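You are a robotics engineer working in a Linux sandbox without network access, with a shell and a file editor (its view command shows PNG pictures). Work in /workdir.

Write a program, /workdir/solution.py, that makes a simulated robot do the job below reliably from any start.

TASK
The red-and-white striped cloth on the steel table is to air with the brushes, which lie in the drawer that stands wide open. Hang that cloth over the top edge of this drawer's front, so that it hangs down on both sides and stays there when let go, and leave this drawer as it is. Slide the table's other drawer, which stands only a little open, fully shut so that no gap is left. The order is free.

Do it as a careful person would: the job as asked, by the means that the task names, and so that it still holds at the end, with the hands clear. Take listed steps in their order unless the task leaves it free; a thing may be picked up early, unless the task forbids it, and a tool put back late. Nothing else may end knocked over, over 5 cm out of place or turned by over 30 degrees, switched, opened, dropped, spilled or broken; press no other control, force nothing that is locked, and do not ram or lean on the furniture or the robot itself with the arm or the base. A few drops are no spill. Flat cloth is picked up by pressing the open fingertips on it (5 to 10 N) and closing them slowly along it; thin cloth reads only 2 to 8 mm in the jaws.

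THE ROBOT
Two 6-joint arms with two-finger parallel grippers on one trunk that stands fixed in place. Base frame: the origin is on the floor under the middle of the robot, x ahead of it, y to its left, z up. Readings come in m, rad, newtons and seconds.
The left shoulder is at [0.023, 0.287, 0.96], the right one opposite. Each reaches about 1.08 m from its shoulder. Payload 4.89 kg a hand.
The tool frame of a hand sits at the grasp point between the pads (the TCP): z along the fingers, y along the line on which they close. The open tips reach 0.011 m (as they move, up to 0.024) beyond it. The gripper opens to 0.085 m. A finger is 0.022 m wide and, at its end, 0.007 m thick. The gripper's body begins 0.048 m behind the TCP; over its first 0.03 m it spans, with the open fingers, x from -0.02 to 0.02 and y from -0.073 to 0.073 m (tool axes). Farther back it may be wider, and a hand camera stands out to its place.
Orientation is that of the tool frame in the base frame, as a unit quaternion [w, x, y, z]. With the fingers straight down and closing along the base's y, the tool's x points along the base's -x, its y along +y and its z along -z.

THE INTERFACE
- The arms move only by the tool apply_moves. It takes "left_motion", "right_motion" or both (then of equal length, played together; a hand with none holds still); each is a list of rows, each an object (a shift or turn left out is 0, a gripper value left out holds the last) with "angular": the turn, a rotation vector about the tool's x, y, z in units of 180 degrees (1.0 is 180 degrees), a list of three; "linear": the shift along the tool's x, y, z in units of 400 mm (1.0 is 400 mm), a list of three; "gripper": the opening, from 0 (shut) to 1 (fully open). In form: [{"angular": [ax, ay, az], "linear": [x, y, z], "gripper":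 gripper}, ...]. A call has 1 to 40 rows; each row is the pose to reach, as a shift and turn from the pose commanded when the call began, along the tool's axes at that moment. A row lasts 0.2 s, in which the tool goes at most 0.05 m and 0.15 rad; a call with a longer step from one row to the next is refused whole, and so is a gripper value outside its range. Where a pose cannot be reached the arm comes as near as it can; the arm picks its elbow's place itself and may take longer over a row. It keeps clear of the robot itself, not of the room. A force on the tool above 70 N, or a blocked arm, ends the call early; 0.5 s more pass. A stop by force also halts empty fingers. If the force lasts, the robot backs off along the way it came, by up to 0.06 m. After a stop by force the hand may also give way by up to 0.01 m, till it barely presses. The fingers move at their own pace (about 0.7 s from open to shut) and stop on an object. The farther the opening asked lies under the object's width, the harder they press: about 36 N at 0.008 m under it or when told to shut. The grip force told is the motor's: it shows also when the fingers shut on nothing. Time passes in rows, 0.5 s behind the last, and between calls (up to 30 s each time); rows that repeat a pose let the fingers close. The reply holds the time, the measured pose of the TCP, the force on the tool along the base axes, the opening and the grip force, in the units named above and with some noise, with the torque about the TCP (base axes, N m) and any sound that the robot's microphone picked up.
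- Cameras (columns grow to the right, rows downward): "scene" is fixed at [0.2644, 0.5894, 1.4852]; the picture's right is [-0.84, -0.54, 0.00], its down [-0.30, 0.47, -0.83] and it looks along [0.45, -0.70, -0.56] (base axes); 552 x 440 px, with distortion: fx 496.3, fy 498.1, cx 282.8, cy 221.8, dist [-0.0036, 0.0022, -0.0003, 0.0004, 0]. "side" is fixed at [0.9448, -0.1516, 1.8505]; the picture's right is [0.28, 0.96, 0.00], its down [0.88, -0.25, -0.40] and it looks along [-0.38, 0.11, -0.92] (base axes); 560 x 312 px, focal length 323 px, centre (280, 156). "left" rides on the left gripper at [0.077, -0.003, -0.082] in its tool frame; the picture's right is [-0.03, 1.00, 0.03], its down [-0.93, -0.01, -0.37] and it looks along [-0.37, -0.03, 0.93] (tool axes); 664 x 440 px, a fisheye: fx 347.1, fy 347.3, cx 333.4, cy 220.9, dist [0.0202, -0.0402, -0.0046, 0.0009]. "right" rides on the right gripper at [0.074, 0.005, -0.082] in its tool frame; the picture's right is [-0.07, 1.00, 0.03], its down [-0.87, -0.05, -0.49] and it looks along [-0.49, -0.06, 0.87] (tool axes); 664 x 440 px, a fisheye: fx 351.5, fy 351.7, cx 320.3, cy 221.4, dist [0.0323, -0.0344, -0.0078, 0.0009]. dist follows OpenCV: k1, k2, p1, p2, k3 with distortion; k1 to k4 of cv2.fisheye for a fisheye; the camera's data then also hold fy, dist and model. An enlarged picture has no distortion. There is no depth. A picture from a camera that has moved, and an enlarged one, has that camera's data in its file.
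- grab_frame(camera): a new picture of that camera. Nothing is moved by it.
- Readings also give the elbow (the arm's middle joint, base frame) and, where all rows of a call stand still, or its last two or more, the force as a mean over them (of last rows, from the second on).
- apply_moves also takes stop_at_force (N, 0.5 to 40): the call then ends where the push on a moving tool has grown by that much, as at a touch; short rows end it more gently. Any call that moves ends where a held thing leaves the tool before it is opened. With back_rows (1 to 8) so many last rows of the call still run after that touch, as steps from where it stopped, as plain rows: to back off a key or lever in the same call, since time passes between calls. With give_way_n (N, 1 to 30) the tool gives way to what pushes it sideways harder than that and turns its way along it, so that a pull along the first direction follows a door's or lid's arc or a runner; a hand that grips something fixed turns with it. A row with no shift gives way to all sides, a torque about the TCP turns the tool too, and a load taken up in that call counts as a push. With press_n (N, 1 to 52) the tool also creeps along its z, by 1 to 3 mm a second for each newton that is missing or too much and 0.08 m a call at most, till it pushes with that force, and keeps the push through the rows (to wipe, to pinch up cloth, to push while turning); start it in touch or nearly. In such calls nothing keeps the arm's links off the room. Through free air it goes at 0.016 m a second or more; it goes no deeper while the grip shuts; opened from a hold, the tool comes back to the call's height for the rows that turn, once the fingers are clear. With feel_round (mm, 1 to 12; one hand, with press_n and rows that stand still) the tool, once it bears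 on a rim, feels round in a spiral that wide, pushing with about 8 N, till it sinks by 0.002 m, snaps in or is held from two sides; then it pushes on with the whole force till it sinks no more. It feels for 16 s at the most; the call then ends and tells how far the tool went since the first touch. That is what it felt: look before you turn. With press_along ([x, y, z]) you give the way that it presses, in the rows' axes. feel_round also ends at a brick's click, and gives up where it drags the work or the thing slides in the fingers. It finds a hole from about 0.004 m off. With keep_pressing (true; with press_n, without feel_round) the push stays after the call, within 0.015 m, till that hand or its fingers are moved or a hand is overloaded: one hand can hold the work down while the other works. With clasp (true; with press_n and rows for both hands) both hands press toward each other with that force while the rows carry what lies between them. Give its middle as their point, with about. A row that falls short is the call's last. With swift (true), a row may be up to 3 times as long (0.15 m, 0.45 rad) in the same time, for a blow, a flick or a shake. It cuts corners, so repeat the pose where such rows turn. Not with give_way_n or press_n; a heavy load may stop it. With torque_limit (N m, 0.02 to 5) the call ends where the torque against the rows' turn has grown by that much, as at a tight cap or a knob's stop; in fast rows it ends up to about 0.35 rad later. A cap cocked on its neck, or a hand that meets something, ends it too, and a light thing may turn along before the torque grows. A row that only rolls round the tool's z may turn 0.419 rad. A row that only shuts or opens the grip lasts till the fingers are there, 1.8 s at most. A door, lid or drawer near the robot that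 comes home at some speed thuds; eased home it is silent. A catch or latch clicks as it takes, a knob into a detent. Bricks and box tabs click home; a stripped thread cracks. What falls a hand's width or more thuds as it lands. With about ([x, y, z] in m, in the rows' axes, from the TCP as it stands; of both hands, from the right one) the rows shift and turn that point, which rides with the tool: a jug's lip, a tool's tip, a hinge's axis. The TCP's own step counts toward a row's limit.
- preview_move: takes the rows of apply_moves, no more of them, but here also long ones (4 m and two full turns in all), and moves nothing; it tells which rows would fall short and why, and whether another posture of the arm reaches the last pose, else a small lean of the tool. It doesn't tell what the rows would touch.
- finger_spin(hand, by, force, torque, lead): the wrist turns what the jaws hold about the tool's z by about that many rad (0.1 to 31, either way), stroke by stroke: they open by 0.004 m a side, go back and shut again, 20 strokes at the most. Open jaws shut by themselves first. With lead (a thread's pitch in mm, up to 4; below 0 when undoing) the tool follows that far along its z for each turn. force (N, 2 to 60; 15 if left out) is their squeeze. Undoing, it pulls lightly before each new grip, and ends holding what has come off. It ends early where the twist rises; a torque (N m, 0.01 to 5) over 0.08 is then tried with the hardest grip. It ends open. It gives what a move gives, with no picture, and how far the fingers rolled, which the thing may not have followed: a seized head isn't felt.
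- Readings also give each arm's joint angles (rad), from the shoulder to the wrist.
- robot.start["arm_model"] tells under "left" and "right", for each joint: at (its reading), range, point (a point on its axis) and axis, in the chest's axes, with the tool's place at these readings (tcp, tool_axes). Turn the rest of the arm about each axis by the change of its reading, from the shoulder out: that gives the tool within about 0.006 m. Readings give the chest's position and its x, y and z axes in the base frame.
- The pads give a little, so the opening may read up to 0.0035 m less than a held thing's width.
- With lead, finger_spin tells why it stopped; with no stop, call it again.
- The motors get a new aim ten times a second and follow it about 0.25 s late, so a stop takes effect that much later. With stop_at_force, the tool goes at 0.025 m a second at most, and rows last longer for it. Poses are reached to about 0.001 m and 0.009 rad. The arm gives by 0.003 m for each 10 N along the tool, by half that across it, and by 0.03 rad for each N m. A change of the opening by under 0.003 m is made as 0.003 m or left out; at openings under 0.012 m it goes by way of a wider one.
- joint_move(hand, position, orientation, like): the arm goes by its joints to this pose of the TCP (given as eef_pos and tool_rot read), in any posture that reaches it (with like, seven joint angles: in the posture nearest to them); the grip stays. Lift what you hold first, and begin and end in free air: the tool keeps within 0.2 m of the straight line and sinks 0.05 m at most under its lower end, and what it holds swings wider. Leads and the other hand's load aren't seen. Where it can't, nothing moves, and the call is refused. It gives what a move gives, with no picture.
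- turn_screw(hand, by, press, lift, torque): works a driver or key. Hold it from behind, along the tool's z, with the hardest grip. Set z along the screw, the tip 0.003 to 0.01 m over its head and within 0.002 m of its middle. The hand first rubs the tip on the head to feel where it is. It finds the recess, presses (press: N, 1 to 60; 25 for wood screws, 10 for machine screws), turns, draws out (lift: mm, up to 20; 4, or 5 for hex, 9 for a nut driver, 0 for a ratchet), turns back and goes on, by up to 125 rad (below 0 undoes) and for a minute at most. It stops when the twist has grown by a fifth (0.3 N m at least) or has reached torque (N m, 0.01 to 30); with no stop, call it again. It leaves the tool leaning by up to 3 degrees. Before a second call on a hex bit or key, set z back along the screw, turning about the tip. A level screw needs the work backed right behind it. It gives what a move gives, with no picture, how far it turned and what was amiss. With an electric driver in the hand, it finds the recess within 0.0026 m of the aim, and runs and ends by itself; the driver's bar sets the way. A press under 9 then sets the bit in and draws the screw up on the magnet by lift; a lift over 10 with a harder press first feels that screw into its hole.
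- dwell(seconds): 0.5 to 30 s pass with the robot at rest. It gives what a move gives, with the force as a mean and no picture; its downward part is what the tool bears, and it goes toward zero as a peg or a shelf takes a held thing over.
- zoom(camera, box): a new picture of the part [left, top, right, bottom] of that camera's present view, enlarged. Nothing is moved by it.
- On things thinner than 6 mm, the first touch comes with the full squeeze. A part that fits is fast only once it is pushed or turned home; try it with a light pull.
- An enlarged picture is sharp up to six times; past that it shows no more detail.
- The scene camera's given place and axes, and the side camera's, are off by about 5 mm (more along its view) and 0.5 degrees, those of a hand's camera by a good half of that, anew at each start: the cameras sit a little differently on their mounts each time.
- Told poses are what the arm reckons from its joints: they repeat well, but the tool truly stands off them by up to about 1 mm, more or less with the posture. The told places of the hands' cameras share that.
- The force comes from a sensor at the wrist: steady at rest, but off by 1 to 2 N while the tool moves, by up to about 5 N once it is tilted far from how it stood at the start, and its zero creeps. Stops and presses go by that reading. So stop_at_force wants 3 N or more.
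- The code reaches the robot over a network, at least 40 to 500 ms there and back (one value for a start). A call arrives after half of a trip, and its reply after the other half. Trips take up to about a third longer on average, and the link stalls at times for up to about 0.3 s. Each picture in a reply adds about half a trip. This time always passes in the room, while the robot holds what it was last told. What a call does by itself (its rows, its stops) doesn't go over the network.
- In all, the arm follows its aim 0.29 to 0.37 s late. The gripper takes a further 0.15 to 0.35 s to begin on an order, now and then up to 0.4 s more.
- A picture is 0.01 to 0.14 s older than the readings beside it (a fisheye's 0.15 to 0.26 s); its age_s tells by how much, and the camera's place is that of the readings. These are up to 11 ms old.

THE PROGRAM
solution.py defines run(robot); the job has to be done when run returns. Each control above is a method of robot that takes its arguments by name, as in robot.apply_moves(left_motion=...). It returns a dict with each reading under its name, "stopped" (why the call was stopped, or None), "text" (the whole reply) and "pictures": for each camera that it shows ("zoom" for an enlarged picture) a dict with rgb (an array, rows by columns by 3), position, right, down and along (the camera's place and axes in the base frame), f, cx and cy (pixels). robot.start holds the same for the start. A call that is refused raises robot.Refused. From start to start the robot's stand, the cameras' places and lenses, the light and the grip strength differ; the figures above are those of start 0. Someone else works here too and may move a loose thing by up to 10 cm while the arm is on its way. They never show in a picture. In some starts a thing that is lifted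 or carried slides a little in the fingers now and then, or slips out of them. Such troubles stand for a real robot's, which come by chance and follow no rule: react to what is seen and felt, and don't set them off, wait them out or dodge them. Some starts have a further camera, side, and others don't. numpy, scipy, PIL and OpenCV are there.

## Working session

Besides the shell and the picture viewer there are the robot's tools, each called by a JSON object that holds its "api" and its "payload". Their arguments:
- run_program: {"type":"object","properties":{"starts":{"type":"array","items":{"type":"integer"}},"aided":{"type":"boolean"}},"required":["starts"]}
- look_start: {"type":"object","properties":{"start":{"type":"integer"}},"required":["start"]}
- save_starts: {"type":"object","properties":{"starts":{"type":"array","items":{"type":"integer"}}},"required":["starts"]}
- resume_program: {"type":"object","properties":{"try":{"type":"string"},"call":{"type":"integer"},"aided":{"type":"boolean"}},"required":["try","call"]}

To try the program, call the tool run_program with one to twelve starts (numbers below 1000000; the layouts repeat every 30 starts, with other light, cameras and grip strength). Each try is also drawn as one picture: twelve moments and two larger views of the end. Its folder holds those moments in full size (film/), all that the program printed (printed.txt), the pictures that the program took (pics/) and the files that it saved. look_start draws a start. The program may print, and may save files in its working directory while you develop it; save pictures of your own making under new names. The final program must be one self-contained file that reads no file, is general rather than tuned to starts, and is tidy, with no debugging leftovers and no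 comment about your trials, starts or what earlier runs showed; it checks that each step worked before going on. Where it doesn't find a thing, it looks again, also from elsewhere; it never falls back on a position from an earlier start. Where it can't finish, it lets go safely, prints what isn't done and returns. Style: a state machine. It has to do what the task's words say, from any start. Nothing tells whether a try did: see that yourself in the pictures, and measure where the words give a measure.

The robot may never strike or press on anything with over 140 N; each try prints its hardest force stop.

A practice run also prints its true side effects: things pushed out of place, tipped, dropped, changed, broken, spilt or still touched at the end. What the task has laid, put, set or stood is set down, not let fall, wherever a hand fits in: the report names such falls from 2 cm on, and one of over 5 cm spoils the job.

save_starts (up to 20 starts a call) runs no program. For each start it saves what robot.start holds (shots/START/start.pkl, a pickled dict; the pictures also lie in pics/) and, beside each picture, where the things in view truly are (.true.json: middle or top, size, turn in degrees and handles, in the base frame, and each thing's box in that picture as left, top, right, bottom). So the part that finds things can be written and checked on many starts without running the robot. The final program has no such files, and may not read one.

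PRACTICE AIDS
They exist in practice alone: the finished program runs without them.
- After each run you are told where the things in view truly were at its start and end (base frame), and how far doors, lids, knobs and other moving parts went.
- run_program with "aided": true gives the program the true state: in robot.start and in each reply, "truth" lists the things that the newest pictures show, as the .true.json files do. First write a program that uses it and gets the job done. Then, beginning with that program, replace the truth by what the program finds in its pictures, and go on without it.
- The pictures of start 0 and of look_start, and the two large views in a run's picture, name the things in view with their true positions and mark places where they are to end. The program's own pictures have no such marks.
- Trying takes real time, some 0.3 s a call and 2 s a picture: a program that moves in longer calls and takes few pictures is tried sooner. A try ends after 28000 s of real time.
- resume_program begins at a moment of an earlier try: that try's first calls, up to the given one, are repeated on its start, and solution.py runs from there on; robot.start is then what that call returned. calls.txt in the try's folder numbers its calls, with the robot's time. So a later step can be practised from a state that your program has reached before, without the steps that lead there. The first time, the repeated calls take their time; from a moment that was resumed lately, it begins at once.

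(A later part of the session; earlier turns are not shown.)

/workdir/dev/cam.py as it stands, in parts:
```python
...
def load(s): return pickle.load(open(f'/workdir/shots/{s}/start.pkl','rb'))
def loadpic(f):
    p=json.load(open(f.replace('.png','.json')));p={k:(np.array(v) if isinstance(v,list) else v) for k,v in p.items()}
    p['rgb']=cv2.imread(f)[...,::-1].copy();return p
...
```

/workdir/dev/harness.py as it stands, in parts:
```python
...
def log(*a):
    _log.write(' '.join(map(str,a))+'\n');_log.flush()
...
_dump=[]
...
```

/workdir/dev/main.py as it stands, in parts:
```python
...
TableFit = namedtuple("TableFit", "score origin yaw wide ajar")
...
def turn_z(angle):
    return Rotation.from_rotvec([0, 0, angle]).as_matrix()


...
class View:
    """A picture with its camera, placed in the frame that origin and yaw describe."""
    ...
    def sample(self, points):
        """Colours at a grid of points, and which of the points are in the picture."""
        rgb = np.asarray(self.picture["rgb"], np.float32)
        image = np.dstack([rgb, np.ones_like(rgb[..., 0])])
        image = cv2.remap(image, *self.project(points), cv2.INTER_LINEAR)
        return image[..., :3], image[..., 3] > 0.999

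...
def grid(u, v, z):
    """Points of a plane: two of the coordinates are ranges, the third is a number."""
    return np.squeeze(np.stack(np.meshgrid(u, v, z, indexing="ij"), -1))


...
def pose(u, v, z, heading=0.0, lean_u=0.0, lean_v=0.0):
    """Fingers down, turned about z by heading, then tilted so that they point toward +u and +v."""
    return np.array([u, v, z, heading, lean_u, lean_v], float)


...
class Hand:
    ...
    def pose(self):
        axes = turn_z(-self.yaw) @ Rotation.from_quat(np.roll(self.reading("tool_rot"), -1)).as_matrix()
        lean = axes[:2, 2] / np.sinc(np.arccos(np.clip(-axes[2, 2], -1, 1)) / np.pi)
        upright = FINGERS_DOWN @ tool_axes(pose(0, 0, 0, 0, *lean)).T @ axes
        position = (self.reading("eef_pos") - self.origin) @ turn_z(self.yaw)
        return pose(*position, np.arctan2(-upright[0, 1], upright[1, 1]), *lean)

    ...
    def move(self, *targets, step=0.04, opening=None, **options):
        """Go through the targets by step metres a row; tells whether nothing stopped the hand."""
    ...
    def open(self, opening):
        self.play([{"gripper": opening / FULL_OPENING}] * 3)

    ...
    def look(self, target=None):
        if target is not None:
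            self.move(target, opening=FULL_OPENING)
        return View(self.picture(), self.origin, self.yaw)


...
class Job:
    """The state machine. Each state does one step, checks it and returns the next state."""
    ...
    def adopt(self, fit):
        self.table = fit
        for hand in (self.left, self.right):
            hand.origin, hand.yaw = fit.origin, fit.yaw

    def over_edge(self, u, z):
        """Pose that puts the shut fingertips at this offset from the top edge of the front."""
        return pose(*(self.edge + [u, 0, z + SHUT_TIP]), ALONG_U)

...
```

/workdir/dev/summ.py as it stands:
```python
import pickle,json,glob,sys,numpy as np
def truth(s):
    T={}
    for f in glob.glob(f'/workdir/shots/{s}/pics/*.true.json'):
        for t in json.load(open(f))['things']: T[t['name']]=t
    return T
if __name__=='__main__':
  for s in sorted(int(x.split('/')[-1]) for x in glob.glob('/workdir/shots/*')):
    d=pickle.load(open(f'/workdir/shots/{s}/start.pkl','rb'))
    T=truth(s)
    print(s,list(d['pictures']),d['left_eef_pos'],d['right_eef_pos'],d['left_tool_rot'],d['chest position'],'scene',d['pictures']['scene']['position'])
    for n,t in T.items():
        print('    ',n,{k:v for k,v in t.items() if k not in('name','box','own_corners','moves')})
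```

{"api": "run_program", "payload": {"starts": [30,31,32,33,34,35,36,37,38,39,40,41]}}

```text
start 30: the program ran to its end; ended at 94 s after 38 calls; force stops 0; side effects: none; picture: runs/012_start30/film.png
truly, at the start (base frame, m): towel drawer middle [0.874, -0.381, 0.759], slid to 0.1 (shut 0.0, open 0.336); glass cloth middle [0.982, 0.12, 0.908], its own corners [[0.856, 0.198, 0.907], [0.856, 0.192, 0.909], [1.114, 0.164, 0.909], [1.116, 0.166, 0.907]], 56% lying open; brush drawer middle [0.651, 0.123, 0.759], slid to 0.33 (shut 0.0, open 0.336); scrubbing brush middle [0.625, 0.195, 0.759], turned -38.0 degrees
truly, at the end (base frame, m): towel drawer middle [0.974, -0.382, 0.759], slid to 0.0 (shut 0.0, open 0.336); glass cloth middle [0.496, 0.041, 0.804], its own corners [[0.455, 0.09, 0.742], [0.43, 0.086, 0.728], [0.529, 0.123, 0.774], [0.526, 0.081, 0.749]], 24% lying open; brush drawer middle [0.651, 0.123, 0.759], slid to 0.33 (shut 0.0, open 0.336); scrubbing brush middle [0.625, 0.195, 0.759], turned -38.0 degrees; bottle brush middle [0.77, 0.125, 0.749], turned -90.0 degrees
truly, parts that move: towel drawer slides from 0 (shut) to 336 (open) mm: 100 at the start, -0 to 100 on the way, 0 at the end; brush drawer slides from 0 (shut) to 336 (open) mm: 330 at the start, 330 to 330 on the way, 330 at the end
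done
.. FAP op3.9 lift L0.212 drape check_hang [[-0.044, -0.127], [0.043, -0.065]] withdraw

start 31: the program ran to its end; ended at 86 s after 37 calls; force stops 0; side effects: none; picture: runs/012_start31/film.png
truly, at the start (base frame, m): towel drawer middle [0.912, -0.273, 0.763], slid to 0.1 (shut 0.0, open 0.336); glass cloth middle [0.968, 0.237, 0.912], its own corners [[0.835, 0.302, 0.911], [0.836, 0.295, 0.913], [1.096, 0.294, 0.913], [1.097, 0.296, 0.911]], 56% lying open; brush drawer middle [0.664, 0.208, 0.763], slid to 0.3053 (shut 0.0, open 0.336); scrubbing brush middle [0.626, 0.268, 0.763], turned -85.0 degrees
truly, at the end (base frame, m): towel drawer middle [1.011, -0.264, 0.763], slid to -0.0 (shut 0.0, open 0.336); glass cloth middle [0.521, 0.104, 0.809], its own corners [[0.469, 0.15, 0.745], [0.461, 0.15, 0.726], [0.544, 0.147, 0.792], [0.549, 0.141, 0.754]], 24% lying open; brush drawer middle [0.664, 0.208, 0.763], slid to 0.3053 (shut 0.0, open 0.336); scrubbing brush middle [0.626, 0.268, 0.763], turned -85.0 degrees; bottle brush middle [0.791, 0.219, 0.753], turned -85.0 degrees
truly, parts that move: towel drawer slides from 0 (shut) to 336 (open) mm: 100 at the start, -0 to 100 on the way, -0 at the end; brush drawer slides from 0 (shut) to 336 (open) mm: 305.3 at the start, 305.3 to 305.3 on the way, 305.3 at the end
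done
.. FAP op7.3 lift L0.228 drape check_hang [[-0.033, -0.146], [0.045, -0.059]] withdraw

start 32: the program ran to its end; ended at 105 s after 45 calls; force stops 0; side effects: none; picture: runs/012_start32/film.png
truly, at the start (base frame, m): towel drawer middle [0.854, -0.349, 0.748], slid to 0.1 (shut 0.0, open 0.336); glass cloth middle [0.993, 0.144, 0.897], its own corners [[0.871, 0.23, 0.896], [0.871, 0.223, 0.898], [1.127, 0.179, 0.898], [1.129, 0.182, 0.896]], 56% lying open
truly, at the end (base frame, m): towel drawer middle [0.954, -0.357, 0.748], slid to -0.0 (shut 0.0, open 0.336); glass cloth middle [0.49, 0.088, 0.809], its own corners [[0.458, 0.151, 0.735], [0.453, 0.146, 0.708], [0.499, 0.008, 0.827], [0.522, 0.016, 0.842]], 18% lying open; brush drawer middle [0.663, 0.167, 0.748], slid to 0.33 (shut 0.0, open 0.336); scrubbing brush middle [0.635, 0.227, 0.748], turned -70.0 degrees; bottle brush middle [0.79, 0.165, 0.739], turned -100.0 degrees
truly, parts that move: towel drawer slides from 0 (shut) to 336 (open) mm: 100 at the start, -0 to 100 on the way, -0 at the end; brush drawer slides from 0 (shut) to 336 (open) mm: 330 at the start, 330 to 330 on the way, 330 at the end
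stopped: the cloth lies where the hand cannot pinch it
not done: the cloth is not hung
.. FAP op6.5 lift L0.234 drape check_hang [[-0.066, -0.065], [0.052, -0.011]] find_cloth approach withdraw

start 33: the program ran to its end; ended at 93 s after 37 calls; force stops 0; side effects: none; picture: runs/012_start33/film.png
truly, at the start (base frame, m): towel drawer middle [0.778, -0.395, 0.756], slid to 0.1 (shut 0.0, open 0.336); glass cloth middle [0.923, 0.097, 0.905], its own corners [[0.802, 0.184, 0.904], [0.802, 0.177, 0.906], [1.058, 0.13, 0.906], [1.06, 0.133, 0.904]], 56% lying open; brush drawer middle [0.593, 0.123, 0.756], slid to 0.33 (shut 0.0, open 0.336); scrubbing brush middle [0.572, 0.198, 0.756], turned -53.0 degrees
truly, at the end (base frame, m): towel drawer middle [0.878, -0.404, 0.756], slid to 0.0 (shut 0.0, open 0.336); glass cloth middle [0.433, 0.06, 0.799], its own corners [[0.389, 0.132, 0.738], [0.386, 0.129, 0.743], [0.469, 0.11, 0.748], [0.467, 0.115, 0.747]], 19% lying open; brush drawer middle [0.593, 0.123, 0.756], slid to 0.33 (shut 0.0, open 0.336); scrubbing brush middle [0.572, 0.198, 0.756], turned -53.0 degrees; bottle brush middle [0.716, 0.109, 0.747], turned -90.0 degrees
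truly, parts that move: towel drawer slides from 0 (shut) to 336 (open) mm: 100 at the start, -0 to 100 on the way, 0 at the end; brush drawer slides from 0 (shut) to 336 (open) mm: 330 at the start, 330 to 330 on the way, 330 at the end
done
.. FAP op4.5 lift L0.214 drape check_hang [[-0.053, -0.097], [0.023, -0.094]] withdraw

start 34: the program ran to its end; ended at 91 s after 37 calls; force stops 0; side effects: none; picture: runs/012_start34/film.png
truly, at the start (base frame, m): towel drawer middle [0.872, -0.232, 0.75], slid to 0.1 (shut 0.0, open 0.336); glass cloth middle [0.936, 0.276, 0.899], its own corners [[0.803, 0.343, 0.898], [0.804, 0.337, 0.9], [1.064, 0.331, 0.9], [1.066, 0.334, 0.898]], 56% lying open; brush drawer middle [0.616, 0.25, 0.75], slid to 0.3208 (shut 0.0, open 0.336); scrubbing brush middle [0.579, 0.311, 0.75], turned -86.0 degrees
truly, at the end (base frame, m): towel drawer middle [0.972, -0.225, 0.75], slid to -0.0 (shut 0.0, open 0.336); glass cloth middle [0.476, 0.136, 0.802], its own corners [[0.424, 0.208, 0.787], [0.422, 0.188, 0.712], [0.496, 0.227, 0.763], [0.507, 0.088, 0.722]], 25% lying open; brush drawer middle [0.616, 0.25, 0.75], slid to 0.3208 (shut 0.0, open 0.336); scrubbing brush middle [0.579, 0.311, 0.75], turned -86.0 degrees; bottle brush middle [0.743, 0.26, 0.741], turned -86.0 degrees
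truly, parts that move: towel drawer slides from 0 (shut) to 336 (open) mm: 100 at the start, -0 to 100 on the way, -0 at the end; brush drawer slides from 0 (shut) to 336 (open) mm: 320.8 at the start, 320.8 to 320.8 on the way, 320.8 at the end
done
.. FAP op14.0 lift L0.274 drape check_hang [[-0.055, -0.071], [0.05, -0.093]] withdraw

start 35: the program ran to its end; ended at 92 s after 45 calls; force stops 0; side effects: none; picture: runs/012_start35/film.png
truly, at the start (base frame, m): towel drawer middle [0.834, -0.442, 0.746], slid to 0.1 (shut 0.0, open 0.336); glass cloth middle [0.979, 0.05, 0.895], its own corners [[0.859, 0.137, 0.894], [0.859, 0.131, 0.896], [1.114, 0.084, 0.896], [1.116, 0.086, 0.894]], 56% lying open; brush drawer middle [0.674, 0.075, 0.746], slid to 0.305 (shut 0.0, open 0.336); scrubbing brush middle [0.648, 0.141, 0.746], turned -95.0 degrees; bottle brush middle [0.802, 0.063, 0.736], turned -95.0 degrees
truly, at the end (base frame, m): towel drawer middle [0.934, -0.45, 0.746], slid to 0.0 (shut 0.0, open 0.336); glass cloth middle [0.516, 0.003, 0.791], its own corners [[0.463, 0.055, 0.731], [0.457, 0.048, 0.71], [0.552, 0.087, 0.765], [0.553, 0.039, 0.738]], 22% lying open; brush drawer middle [0.674, 0.075, 0.746], slid to 0.305 (shut 0.0, open 0.336); scrubbing brush middle [0.648, 0.141, 0.746], turned -95.0 degrees; bottle brush middle [0.802, 0.063, 0.736], turned -95.0 degrees
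truly, parts that move: towel drawer slides from 0 (shut) to 336 (open) mm: 100 at the start, -0 to 100 on the way, 0 at the end; brush drawer slides from 0 (shut) to 336 (open) mm: 305 at the start, 305 to 305 on the way, 305 at the end
stopped: the cloth lies where the hand cannot pinch it
not done: the cloth is not hung
.. [thud] FAP op4.0 lift L0.222 drape check_hang [[-0.062, -0.089], [0.041, -0.029]] find_cloth approach withdraw

start 36: the program ran to its end; ended at 85 s after 37 calls; force stops 0; side effects: none; picture: runs/012_start36/film.png
truly, at the start (base frame, m): towel drawer middle [0.865, -0.351, 0.76], slid to 0.1 (shut 0.0, open 0.336); glass cloth middle [0.97, 0.151, 0.909], its own corners [[0.843, 0.228, 0.908], [0.844, 0.222, 0.91], [1.102, 0.195, 0.91], [1.104, 0.198, 0.908]], 56% lying open; brush drawer middle [0.639, 0.151, 0.76], slid to 0.33 (shut 0.0, open 0.336); scrubbing brush middle [0.613, 0.219, 0.76], turned -39.0 degrees; bottle brush middle [0.758, 0.152, 0.751], turned -95.0 degrees
truly, at the end (base frame, m): towel drawer middle [0.965, -0.352, 0.76], slid to 0.0 (shut 0.0, open 0.336); glass cloth middle [0.479, 0.078, 0.801], its own corners [[0.422, 0.141, 0.723], [0.419, 0.135, 0.72], [0.52, 0.142, 0.79], [0.521, 0.135, 0.775]], 21% lying open; brush drawer middle [0.639, 0.151, 0.76], slid to 0.33 (shut 0.0, open 0.336); scrubbing brush middle [0.613, 0.219, 0.76], turned -39.0 degrees; bottle brush middle [0.758, 0.152, 0.751], turned -95.0 degrees
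truly, parts that move: towel drawer slides from 0 (shut) to 336 (open) mm: 100 at the start, -0 to 100 on the way, 0 at the end; brush drawer slides from 0 (shut) to 336 (open) mm: 330 at the start, 330 to 330 on the way, 330 at the end
done
.. FAP op6.0 lift L0.222 drape check_hang [[-0.058, -0.094], [0.019, -0.057]] withdraw

start 37: the program ran to its end; ended at 79 s after 37 calls; force stops 0; side effects: none; picture: runs/012_start37/film.png
truly, at the start (base frame, m): towel drawer middle [0.893, -0.231, 0.746], slid to 0.1 (shut 0.0, open 0.336); glass cloth middle [0.961, 0.277, 0.894], its own corners [[0.829, 0.344, 0.894], [0.829, 0.338, 0.895], [1.089, 0.331, 0.895], [1.091, 0.334, 0.894]], 56% lying open; brush drawer middle [0.659, 0.254, 0.746], slid to 0.3026 (shut 0.0, open 0.336); scrubbing brush middle [0.622, 0.315, 0.746], turned -86.0 degrees
truly, at the end (base frame, m): towel drawer middle [0.993, -0.225, 0.746], slid to -0.0 (shut 0.0, open 0.336); glass cloth middle [0.51, 0.164, 0.789], its own corners [[0.464, 0.224, 0.727], [0.454, 0.222, 0.734], [0.539, 0.216, 0.736], [0.536, 0.225, 0.737]], 18% lying open; brush drawer middle [0.659, 0.254, 0.746], slid to 0.3026 (shut 0.0, open 0.336); scrubbing brush middle [0.622, 0.315, 0.746], turned -86.0 degrees; bottle brush middle [0.786, 0.263, 0.736], turned -86.0 degrees
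truly, parts that move: towel drawer slides from 0 (shut) to 336 (open) mm: 100 at the start, -0 to 100 on the way, -0 at the end; brush drawer slides from 0 (shut) to 336 (open) mm: 302.6 at the start, 302.6 to 302.6 on the way, 302.6 at the end
done
.. [thud] FAP op4.0 lift L0.214 drape check_hang [[-0.049, -0.078], [0.025, -0.078]] withdraw

start 38: the program ran to its end; ended at 88 s after 41 calls; force stops 0; side effects: glass cloth on the floor; picture: runs/012_start38/film.png
truly, at the start (base frame, m): towel drawer middle [0.838, -0.23, 0.758], slid to 0.1 (shut 0.0, open 0.336); glass cloth middle [0.884, 0.281, 0.906], its own corners [[0.749, 0.343, 0.905], [0.751, 0.337, 0.907], [1.011, 0.34, 0.907], [1.012, 0.343, 0.905]], 56% lying open; brush drawer middle [0.556, 0.243, 0.758], slid to 0.33 (shut 0.0, open 0.336); scrubbing brush middle [0.509, 0.296, 0.758], turned -67.0 degrees; bottle brush middle [0.675, 0.254, 0.748], turned -93.0 degrees
truly, at the end (base frame, m): towel drawer middle [0.938, -0.219, 0.758], slid to -0.0 (shut 0.0, open 0.336); glass cloth middle [0.34, 0.105, 0.018], its own corners [[0.418, 0.074, 0.008], [0.357, 0.165, 0.005], [0.206, 0.179, 0.006], [0.384, 0.172, 0.005]], 36% lying open
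truly, parts that move: towel drawer slides from 0 (shut) to 336 (open) mm: 100 at the start, -0 to 100 on the way, -0 at the end; brush drawer slides from 0 (shut) to 336 (open) mm: 330 at the start, 330 to 330.1 on the way, 330.1 at the end
stopped: the cloth is neither on the table nor in the drawer
not done: the cloth is not hung
.. FAP op5.3 lift L0.224 drape check_hang find_cloth withdraw

start 39: the program ran to its end; ended at 90 s after 38 calls; force stops 0; side effects: none; picture: runs/012_start39/film.png
truly, at the start (base frame, m): towel drawer middle [0.815, -0.388, 0.757], slid to 0.1 (shut 0.0, open 0.336); glass cloth middle [0.958, 0.104, 0.906], its own corners [[0.838, 0.191, 0.905], [0.837, 0.185, 0.907], [1.093, 0.138, 0.907], [1.095, 0.141, 0.905]], 56% lying open; tea towel middle [0.924, -0.419, 0.905], its own corners [[0.766, -0.25, 0.905], [0.757, -0.555, 0.905], [1.064, -0.576, 0.905], [1.074, -0.271, 0.905]], 100% lying open
truly, at the end (base frame, m): towel drawer middle [0.915, -0.397, 0.757], slid to 0.0 (shut 0.0, open 0.336); glass cloth middle [0.518, 0.06, 0.8], its own corners [[0.47, 0.128, 0.74], [0.468, 0.127, 0.745], [0.56, 0.111, 0.751], [0.559, 0.114, 0.749]], 19% lying open; brush drawer middle [0.678, 0.126, 0.757], slid to 0.2807 (shut 0.0, open 0.336); scrubbing brush middle [0.651, 0.191, 0.757], turned -95.0 degrees; bottle brush middle [0.805, 0.115, 0.747], turned -95.0 degrees
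truly, parts that move: towel drawer slides from 0 (shut) to 336 (open) mm: 100 at the start, -0 to 100 on the way, 0 at the end; brush drawer slides from 0 (shut) to 336 (open) mm: 280.7 at the start, 280.7 to 280.7 on the way, 280.7 at the end
done
.. FAP op3.4 lift L0.220 drape check_hang [[-0.049, -0.096], [0.028, -0.098]] withdraw

start 40: the program ran to its end; ended at 82 s after 37 calls; force stops 0; side effects: none; picture: runs/012_start40/film.png
truly, at the start (base frame, m): towel drawer middle [0.868, -0.37, 0.75], slid to 0.1 (shut 0.0, open 0.336); glass cloth middle [0.969, 0.133, 0.899], its own corners [[0.841, 0.209, 0.898], [0.841, 0.203, 0.9], [1.1, 0.179, 0.9], [1.102, 0.181, 0.898]], 56% lying open; scrubbing brush middle [0.596, 0.193, 0.75], turned -82.0 degrees; brush drawer middle [0.638, 0.13, 0.75], slid to 0.33 (shut 0.0, open 0.336); bottle brush middle [0.763, 0.134, 0.741], turned -99.0 degrees
truly, at the end (base frame, m): towel drawer middle [0.968, -0.37, 0.75], slid to -0.0 (shut 0.0, open 0.336); glass cloth middle [0.471, 0.072, 0.786], its own corners [[0.432, 0.12, 0.688], [0.43, 0.133, 0.682], [0.515, 0.15, 0.801], [0.514, 0.111, 0.784]], 23% lying open; brush drawer middle [0.638, 0.13, 0.75], slid to 0.33 (shut 0.0, open 0.336); scrubbing brush middle [0.596, 0.193, 0.75], turned -82.0 degrees; bottle brush middle [0.763, 0.134, 0.741], turned -99.0 degrees
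truly, parts that move: towel drawer slides from 0 (shut) to 336 (open) mm: 100 at the start, -0 to 100 on the way, -0 at the end; brush drawer slides from 0 (shut) to 336 (open) mm: 330 at the start, 330 to 330 on the way, 330 at the end
done
.. FAP op4.0 lift L0.220 drape check_hang [[-0.06, -0.145], [0.025, -0.067]] withdraw

start 41: the program ran to its end; ended at 84 s after 37 calls; force stops 0; side effects: none; picture: runs/012_start41/film.png
truly, at the start (base frame, m): towel drawer middle [0.849, -0.402, 0.743], slid to 0.1 (shut 0.0, open 0.336); glass cloth middle [0.979, 0.094, 0.892], its own corners [[0.857, 0.177, 0.891], [0.857, 0.171, 0.893], [1.114, 0.131, 0.893], [1.116, 0.134, 0.891]], 56% lying open; scrubbing brush middle [0.659, 0.173, 0.743], turned -93.0 degrees; brush drawer middle [0.688, 0.108, 0.743], slid to 0.2912 (shut 0.0, open 0.336)
truly, at the end (base frame, m): towel drawer middle [0.949, -0.408, 0.743], slid to -0.0 (shut 0.0, open 0.336); glass cloth middle [0.524, 0.04, 0.784], its own corners [[0.49, 0.107, 0.703], [0.48, 0.106, 0.705], [0.567, 0.095, 0.763], [0.562, 0.094, 0.757]], 20% lying open; brush drawer middle [0.688, 0.108, 0.743], slid to 0.2912 (shut 0.0, open 0.336); scrubbing brush middle [0.659, 0.173, 0.743], turned -93.0 degrees; bottle brush middle [0.815, 0.101, 0.734], turned -93.0 degrees
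truly, parts that move: towel drawer slides from 0 (shut) to 336 (open) mm: 100 at the start, -0 to 100 on the way, -0 at the end; brush drawer slides from 0 (shut) to 336 (open) mm: 291.2 at the start, 291.2 to 291.2 on the way, 291.2 at the end
done
.. FAP op7.5 lift L0.220 drape check_hang [[-0.037, -0.163], [0.014, -0.067]] withdraw
```

```bash
cd /workdir; for s in 38 32 40; do echo == $s; grep -A7 "state: lift" runs/012_start$s/log.txt | cut -c1-150; done; grep -h thud runs/012_*/log.txt | cut -c1-150; cat > dev/last.py <<'EOF'
import sys,glob,cv2,pickle,numpy as np
sys.path.insert(0,'/workdir/dev')
from cam import loadpic
import main as M
rows=[]
for r in sys.argv[1:]:
    D=pickle.load(open(r+'/dump.pkl','rb'));T=M.TableFit(*D[-1][2]);edge=D[-1][1]['edge']
    fs=sorted(glob.glob(r+'/pics/*.png'));i=max(k for k,f in enumerate(fs) if 'right' in f)
    V=lambda f:M.View(loadpic(f),T.origin,T.yaw)
    ims=[V(fs[i]).sample(edge+M.grid(np.arange(-0.05,0.19,0.0015),0,np.arange(0.33,-0.06,-0.0015)[:260]))[0].transpose(1,0,2)]
    for f in fs[i+1:i+4]: ims.append(cv2.resize(loadpic(f)['rgb'],(392,260)))
    im=np.hstack(ims).astype(np.uint8)[...,::-1].copy();cv2.putText(im,r[-9:],(2,14),0,0.5,(0,255,255));rows.append(im)
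cv2.imwrite('/workdir/pics/m.png',np.vstack(rows))
EOF
python dev/last.py runs/012_start{38,32,35,40,34}
```

```text
== 38
state: lift
  t=61.2 left 24 [-0.231, -0.084, 0.259, -1.578, -0.004, 0.002] F [0.7, -0.4, -0.4] op 0.0053  
state: drape
  t=68.6 left 33 [-0.374, -0.085, -0.063, -1.57, -0.004, 0.002] F [-0.4, -0.4, 0.4] op 0.0053  
  t=70.3 left 3 [-0.374, -0.085, -0.063, -1.57, -0.004, 0.002] F [-0.4, -0.6, 0.6] op 0.0264  
  t=72.6 left 8 [-0.375, -0.085, 0.107, -1.57, 0.001, -0.001] F [-0.8, -0.7, -0.1] op 0.0264  
state: check_hang
  t=74.5 left 3 [-0.42, -0.105, 0.141, -1.57, -0.004, 0.002] F [0.5, -0.8, -0.3] op 0.0848  
== 32
state: lift
  t=73.3 left 24 [-0.229, -0.084, 0.259, -1.572, -0.001, -0.001] F [0.5, 0.4, -0.1] op 0.0031  
state: drape
  t=80.9 left 32 [-0.378, -0.085, -0.064, -1.572, -0.001, -0.001] F [0.1, 0.2, 0.3] op 0.0031  
  t=83.0 left 3 [-0.378, -0.085, -0.064, -1.572, -0.001, -0.001] F [0.0, 0.1, 0.4] op 0.0265  
  t=85.4 left 8 [-0.378, -0.085, 0.107, -1.572, -0.001, -0.001] F [-0.3, 0.7, -0.1] op 0.0265  
state: check_hang
  t=87.5 left 3 [-0.42, -0.105, 0.141, -1.572, 0.003, 0.0] F [0.2, 0.3, 0.1] op 0.0847  
== 40
state: lift
  t=61.0 left 24 [-0.23, -0.088, 0.256, -1.568, -0.0, 0.003] F [0.6, -0.1, -0.1] op 0.004  
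state: drape
  t=68.3 left 32 [-0.373, -0.085, -0.062, -1.568, -0.0, 0.003] F [-0.4, 0.4, 0.8] op 0.0036  
  t=70.3 left 3 [-0.373, -0.085, -0.062, -1.568, -0.0, 0.003] F [-0.5, 0.3, 0.5] op 0.0256  
  t=72.7 left 8 [-0.374, -0.084, 0.108, -1.568, -0.0, 0.003] F [-0.4, 0.1, -0.2] op 0.0256  
state: check_hang
  t=74.8 left 3 [-0.42, -0.105, 0.141, -1.574, 0.001, -0.004] F [-0.1, 0.0, 0.1] op 0.0852  
  t=28.7 right 21 [-0.004, -0.369, -0.112, 0.006, 0.894, 0.006] F [-4.2, 2.2, -0.9] op 0.0 thud stopped in row 6 (right hand): the force on the tool c
  t=27.1 right 38 [-0.004, -0.37, -0.112, -0.003, 0.896, 0.004] F [-3.9, -1.7, 1.1] op 0.0 thud stopped in row 23 (right hand): the force on the tool 
```

View /workdir/pics/m.png

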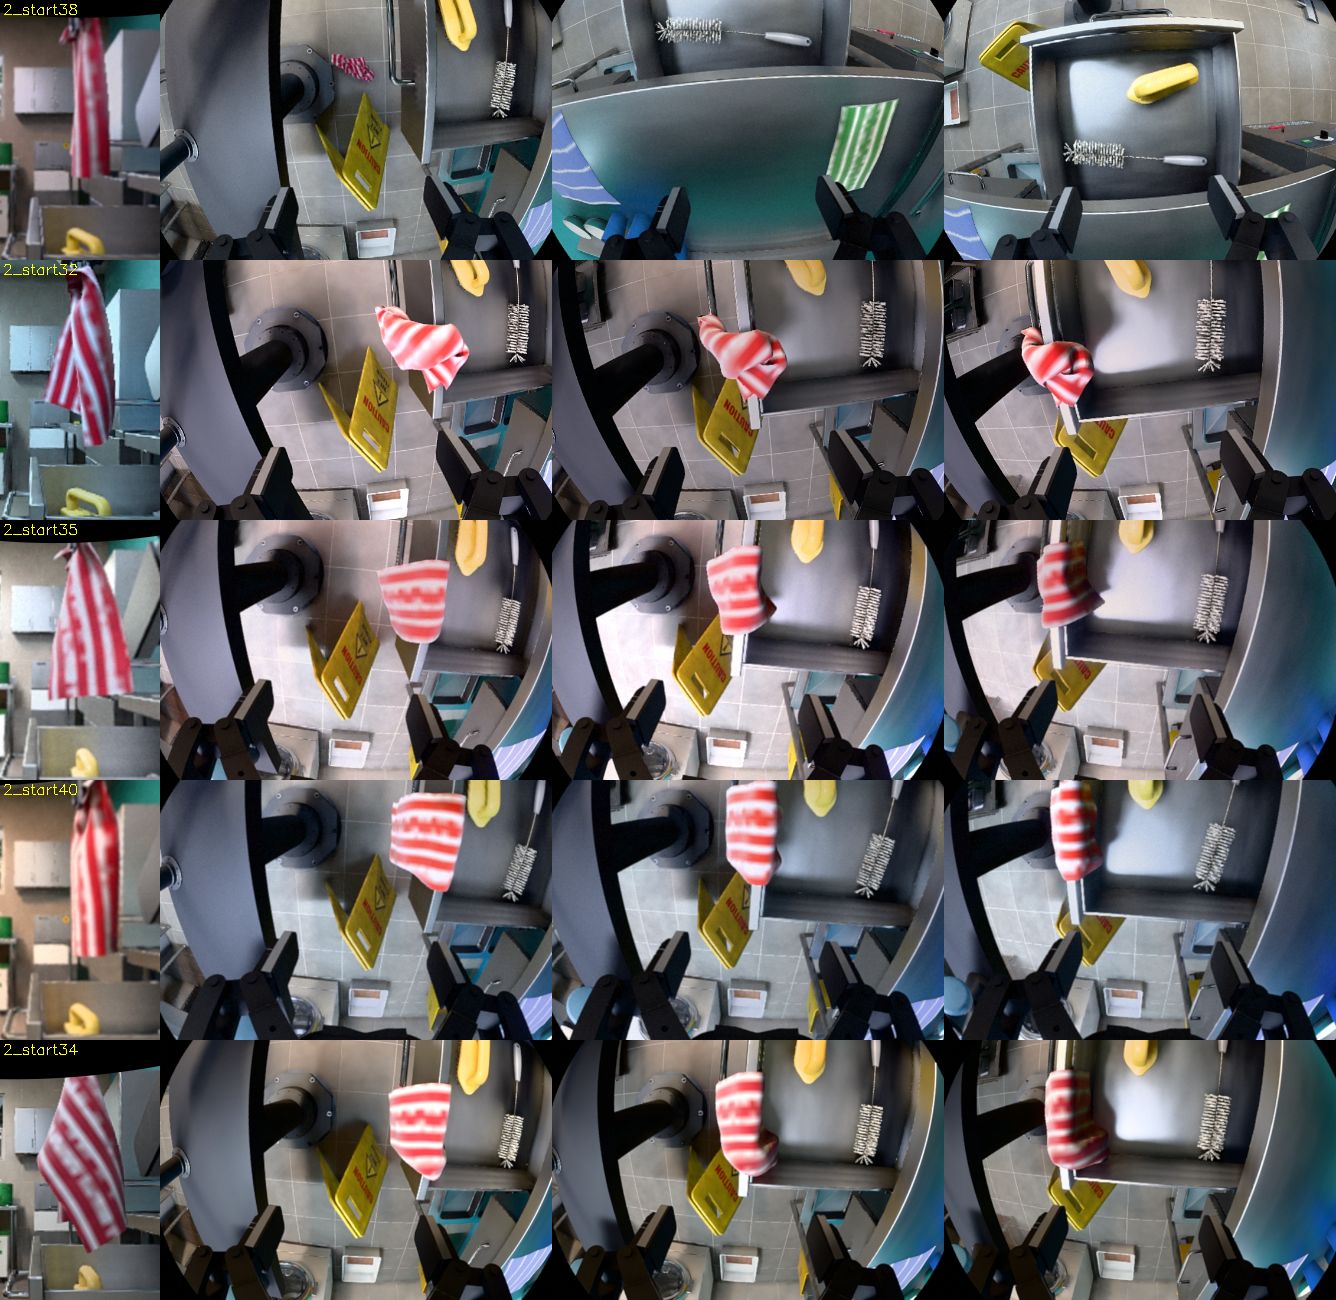

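```bash
cd /workdir; cat > dev/res.py <<'EOF'
import sys,pickle,base64
# usage: res.py rundir after_state[:n] first_state extra.py...
r,after,first=sys.argv[1:4];n=0
if ':' in after: after,n=after.split(':');n=int(n)
D=[d for d in pickle.load(open(r+'/dump.pkl','rb')) if d[0]==after][n]
src=open('/workdir/dev/main.py').read()+open('/workdir/dev/harness.py').read()+f'''
import base64 as _b
_D=_pk.loads(_b.b64decode({base64.b64encode(pickle.dumps(D))!r}))
def find_table(self):
    self.__dict__.update(_D[1]);self.adopt(TableFit(*_D[2]));_dump.append(('survey',)+_D[1:]);return self.{first}
Job.find_table=find_table
'''+''.join(open(f).read() for f in sys.argv[4:])
open('/workdir/solution.py','w').write(src)
EOF
cat >> dev/harness.py <<'EOF'
_ims=[]
def snap(job,tag=''):
    im=job.right.look().sample(job.edge+grid(np.arange(-0.15,0.15,0.0015)[:200],0,np.arange(0.2,-0.19,-0.0015)[:260]))[0].transpose(1,0,2)
    im=im.astype(np.uint8)[...,::-1].copy();cv2.putText(im,tag,(2,14),0,0.5,(0,255,255));_ims.append(im)
    cv2.imwrite('strip.png',np.hstack(_ims))
EOF
cat > dev/x1.py <<'EOF'
def drape(self):
    hand = self.left
    radius = 0.088 + 0.25 * (self.length - 0.205)
    arc = [self.over_edge(-(radius - 0.006 * a) * np.sin(a), (radius - 0.006 * a) * np.cos(a))
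           for a in np.radians([0, 20, 40, 55, 70, 85, 100, 115])]
    hand.move(self.over_edge(0.05, radius + 0.03), arc[0], step=0.015);snap(self,'0')
    hand.move(*arc[1:3], step=0.015);snap(self,'40')
    hand.move(*arc[3:5], step=0.015);snap(self,'70')
    hand.move(*arc[5:6], step=0.015);snap(self,'85')
    hand.move(*arc[6:], step=0.015);snap(self,'115')
    hand.open(0.026);snap(self,'open')
    hand.move(hand.pose + pose(-0.01, 0, 0.05), hand.pose + pose(0, 0, 0.17), step=0.03);snap(self,'up')
    return self.withdraw
Job.drape=drape
EOF
python dev/res.py runs/012_start38 lift drape dev/x1.py; grep -n "6[01]\.. s" runs/012_start38/calls.txt; grep "7[23]\.. s" runs/012_start32/calls.txt
```

```text
26:26 61.2 s apply_moves
27:27 61.3 s grab_frame
26 73.3 s apply_moves
27 73.5 s grab_frame
```

{"api": "resume_program", "payload": {"try": "012_start38", "call": 27}}

```text
start 38: the program ran to its end; ended at 80 s after 16 calls; force stops 0; side effects: glass cloth on the floor; picture: runs/013_start38/film.png
truly, at the start (base frame, m): towel drawer middle [0.838, -0.23, 0.758], slid to 0.1 (shut 0.0, open 0.336); glass cloth middle [0.884, 0.281, 0.906], its own corners [[0.749, 0.343, 0.905], [0.751, 0.337, 0.907], [1.011, 0.34, 0.907], [1.012, 0.343, 0.905]], 56% lying open; brush drawer middle [0.556, 0.243, 0.758], slid to 0.33 (shut 0.0, open 0.336); scrubbing brush middle [0.509, 0.296, 0.758], turned -67.0 degrees; bottle brush middle [0.675, 0.254, 0.748], turned -93.0 degrees
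truly, at the end (base frame, m): towel drawer middle [0.938, -0.219, 0.758], slid to -0.0 (shut 0.0, open 0.336); glass cloth middle [0.325, 0.127, 0.021], its own corners [[0.296, 0.199, 0.045], [0.354, 0.2, 0.012], [0.379, 0.143, 0.005], [0.252, 0.134, 0.005]], 22% lying open; brush drawer middle [0.556, 0.243, 0.758], slid to 0.3301 (shut 0.0, open 0.336); scrubbing brush middle [0.509, 0.296, 0.758], turned -67.0 degrees
truly, parts that move: towel drawer slides from 0 (shut) to 336 (open) mm: 100 at the start, -0 to 100 on the way, -0 at the end; brush drawer slides from 0 (shut) to 336 (open) mm: 330 at the start, 330 to 330.1 on the way, 330.1 at the end
not done: the other drawer is not shut; the cloth is not hung
find_table drape withdraw
```

View /workdir/runs/013_start38/strip.png

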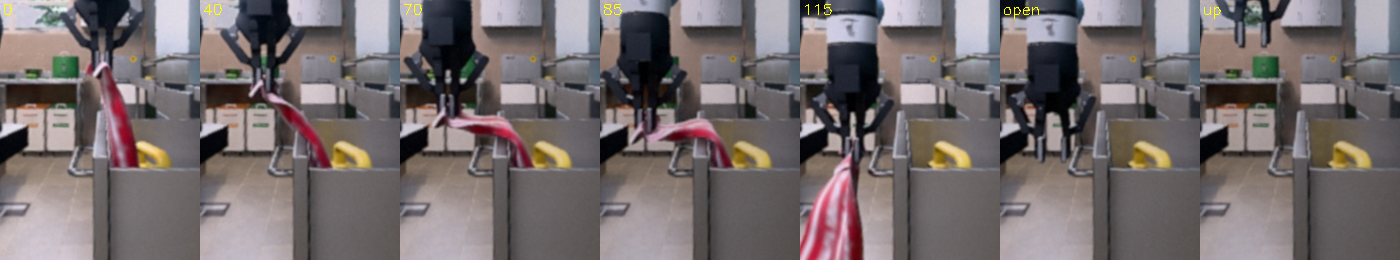

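```bash
cd /workdir; cat > dev/x1.py <<'EOF'
def drape(self):
    hand = self.left
    radius = 0.088 + 0.25 * (self.length - 0.205)
    A=lambda *d:[self.over_edge(-(radius - 0.006 * a) * np.sin(a), (radius - 0.006 * a) * np.cos(a)) for a in np.radians(d)]
    self.right.move(pose(self.edge[0]+0.01, self.edge[1] - 0.24, 0.10, np.pi / 2, lean_v=0.8))
    hand.move(self.over_edge(0.05, radius + 0.03), *A(0,20,40,55,70,85), step=0.015);snap(self,'85')
    for a in (93,100,105,110,115):
        hand.move(*A(a), step=0.015);snap(self,str(a))
    self.robot.dwell(seconds=2);snap(self,'wait')
    return None
Job.drape=drape
EOF
python dev/res.py runs/012_start38 lift drape dev/x1.py
```

```text
(no output)
```

{"api": "resume_program", "payload": {"try": "012_start38", "call": 27}}

```text
start 38: the program ran to its end; ended at 78 s after 15 calls; force stops 0; side effects: glass cloth is still touched; picture: runs/014_start38/film.png
truly, at the start (base frame, m): towel drawer middle [0.838, -0.23, 0.758], slid to 0.1 (shut 0.0, open 0.336); glass cloth middle [0.884, 0.281, 0.906], its own corners [[0.749, 0.343, 0.905], [0.751, 0.337, 0.907], [1.011, 0.34, 0.907], [1.012, 0.343, 0.905]], 56% lying open; brush drawer middle [0.556, 0.243, 0.758], slid to 0.33 (shut 0.0, open 0.336); scrubbing brush middle [0.509, 0.296, 0.758], turned -67.0 degrees; bottle brush middle [0.675, 0.254, 0.748], turned -93.0 degrees
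truly, at the end (base frame, m): towel drawer middle [0.938, -0.219, 0.758], slid to -0.0 (shut 0.0, open 0.336); glass cloth middle [0.404, 0.15, 0.818], its own corners [[0.323, 0.189, 0.814], [0.319, 0.173, 0.815], [0.43, 0.237, 0.771], [0.435, 0.195, 0.748]], 27% lying open; scrubbing brush middle [0.509, 0.296, 0.758], turned -67.0 degrees; brush drawer middle [0.556, 0.243, 0.758], slid to 0.3301 (shut 0.0, open 0.336); bottle brush middle [0.675, 0.254, 0.748], turned -93.0 degrees
truly, parts that move: towel drawer slides from 0 (shut) to 336 (open) mm: 100 at the start, -0 to 100 on the way, -0 at the end; brush drawer slides from 0 (shut) to 336 (open) mm: 330 at the start, 330 to 330.1 on the way, 330.1 at the end
not done: the other drawer is not shut; the cloth is not hung
find_table drape
```

View /workdir/runs/014_start38/strip.png

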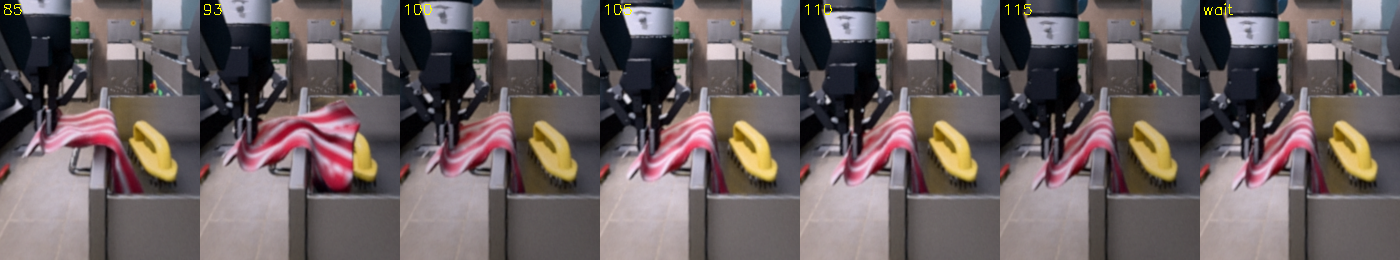

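```bash
cd /workdir; cat >> dev/harness.py <<'EOF'
def true_cloth(job,rep):
    tr=rep.get('truth') or []
    f=lambda P:np.round((np.array(P)-job.table.origin)@turn_z(job.table.yaw)-job.edge,3)
    for t in (tr['things'] if isinstance(tr,dict) else tr):
        if t['name']=='glass cloth' and f(t['centre'])[1]<0.27: return f(t['centre']).tolist(),f(t['own_corners'])[:,::2].tolist()
EOF
cat > dev/x1.py <<'EOF'
def drape(self):
    hand = self.left
    self.right.move(pose(self.edge[0]+0.01, self.edge[1] - 0.19, 0.12, np.pi / 2, lean_v=0.55))
    for k in range(12):
        r0,sh,end=[(0.093,0.006,115),(0.095,0.012,115),(0.10,0.018,110)][k%3]
        arc=[self.over_edge(-(r0 - sh * a) * np.sin(a), (r0 - sh * a) * np.cos(a)) for a in np.radians(np.linspace(0,end,8))]
        hand.move(self.over_edge(0.05, r0 + 0.03), *arc, step=0.015);snap(self,str(k%3))
        log(k%3,true_cloth(self,self.robot.dwell(seconds=0.5)))
        hand.move(self.over_edge(-0.05,0.06),self.over_edge(0,0.18),self.over_edge(0.03,0.27),self.over_edge(0.07,0.27),step=0.02)
    return None
Job.drape=drape
EOF
sed -i "s/cv2.imwrite('strip.png',np.hstack(_ims))/pad=_ims+[0*im]*(-len(_ims)%6);cv2.imwrite('strip.png',np.vstack([np.hstack(pad[i:i+6]) for i in range(0,len(pad),6)]))/" dev/harness.py
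python dev/res.py runs/012_start38 lift drape dev/x1.py
```

```text
(no output)
```

{"api": "resume_program", "payload": {"try": "012_start38", "call": 27, "aided": true}}

```text
start 38: the program ran to its end; ended at 213 s after 49 calls; force stops 0; side effects: glass cloth is still touched; picture: runs/015_start38/film.png
truly, at the start (base frame, m): towel drawer middle [0.838, -0.23, 0.758], slid to 0.1 (shut 0.0, open 0.336); glass cloth middle [0.884, 0.281, 0.906], its own corners [[0.749, 0.343, 0.905], [0.751, 0.337, 0.907], [1.011, 0.34, 0.907], [1.012, 0.343, 0.905]], 56% lying open; brush drawer middle [0.556, 0.243, 0.758], slid to 0.33 (shut 0.0, open 0.336); scrubbing brush middle [0.509, 0.296, 0.758], turned -67.0 degrees; bottle brush middle [0.675, 0.254, 0.748], turned -93.0 degrees
truly, at the end (base frame, m): towel drawer middle [0.938, -0.219, 0.758], slid to -0.0 (shut 0.0, open 0.336); glass cloth middle [0.491, 0.16, 1.034], its own corners [[0.461, 0.2, 1.121], [0.459, 0.185, 1.12], [0.493, 0.244, 0.935], [0.458, 0.198, 0.904]], 12% lying open; brush drawer middle [0.556, 0.243, 0.758], slid to 0.3301 (shut 0.0, open 0.336); scrubbing brush middle [0.509, 0.296, 0.758], turned -67.0 degrees
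truly, parts that move: towel drawer slides from 0 (shut) to 336 (open) mm: 100 at the start, -0 to 100 on the way, -0 at the end; brush drawer slides from 0 (shut) to 336 (open) mm: 330 at the start, 330 to 330.1 on the way, 330.1 at the end
not done: the other drawer is not shut; the cloth is not hung
find_table drape
```

View /workdir/runs/015_start38/strip.png

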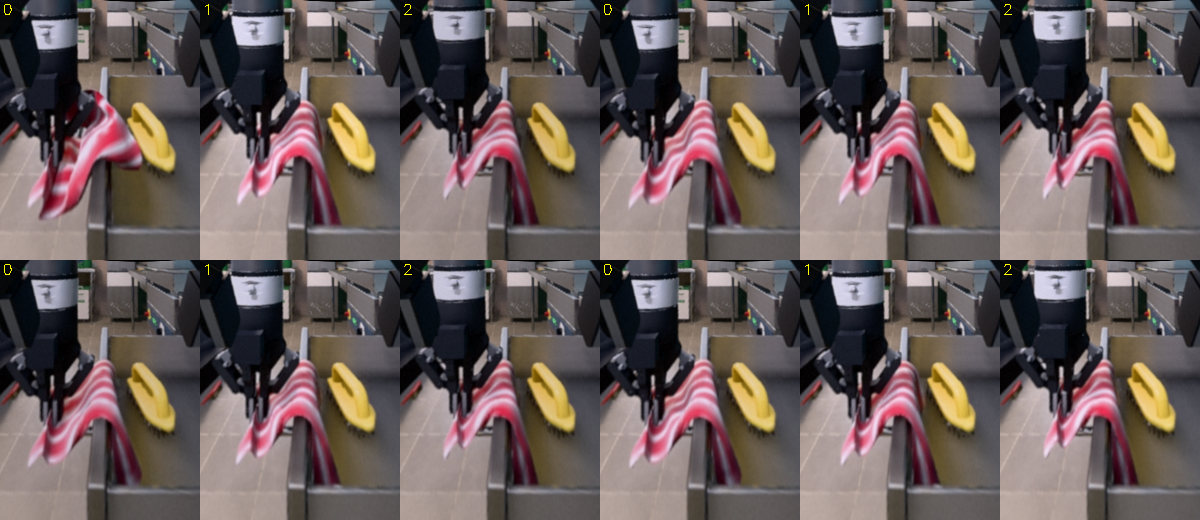

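```bash
cd /workdir; grep -v "^  t" runs/015_start38/log.txt; grep "stopped" runs/015_start38/log.txt
```

```text
state: find_table
state: drape
0 ([-0.034, 0.001, -0.016], [[-0.099, -0.031], [-0.105, -0.031], [-0.079, 0.046], [0.043, -0.048]])
1 ([-0.014, 0.009, -0.027], [[-0.093, -0.026], [-0.095, -0.027], [0.04, -0.074], [0.023, -0.111]])
2 ([-0.011, 0.013, -0.03], [[-0.09, -0.019], [-0.091, -0.02], [0.034, -0.084], [0.023, -0.12]])
0 ([-0.02, 0.01, -0.028], [[-0.101, -0.031], [-0.101, -0.031], [0.03, -0.064], [0.021, -0.1]])
1 ([-0.013, 0.011, -0.028], [[-0.093, -0.027], [-0.093, -0.027], [0.038, -0.076], [0.024, -0.111]])
2 ([-0.011, 0.013, -0.03], [[-0.09, -0.018], [-0.09, -0.019], [0.033, -0.084], [0.023, -0.12]])
0 ([-0.02, 0.013, -0.028], [[-0.103, -0.03], [-0.101, -0.03], [0.028, -0.065], [0.021, -0.099]])
1 ([-0.015, 0.01, -0.027], [[-0.094, -0.027], [-0.094, -0.027], [0.036, -0.072], [0.024, -0.108]])
2 ([-0.011, 0.014, -0.03], [[-0.09, -0.019], [-0.089, -0.02], [0.033, -0.085], [0.023, -0.12]])
0 ([-0.019, 0.012, -0.027], [[-0.101, -0.031], [-0.101, -0.031], [0.029, -0.065], [0.022, -0.1]])
1 ([-0.013, 0.01, -0.029], [[-0.091, -0.027], [-0.091, -0.028], [0.04, -0.079], [0.023, -0.114]])
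2 ([-0.011, 0.014, -0.03], [[-0.09, -0.018], [-0.089, -0.019], [0.032, -0.084], [0.023, -0.12]])
not done: the other drawer is not shut; the cloth is not hung
```

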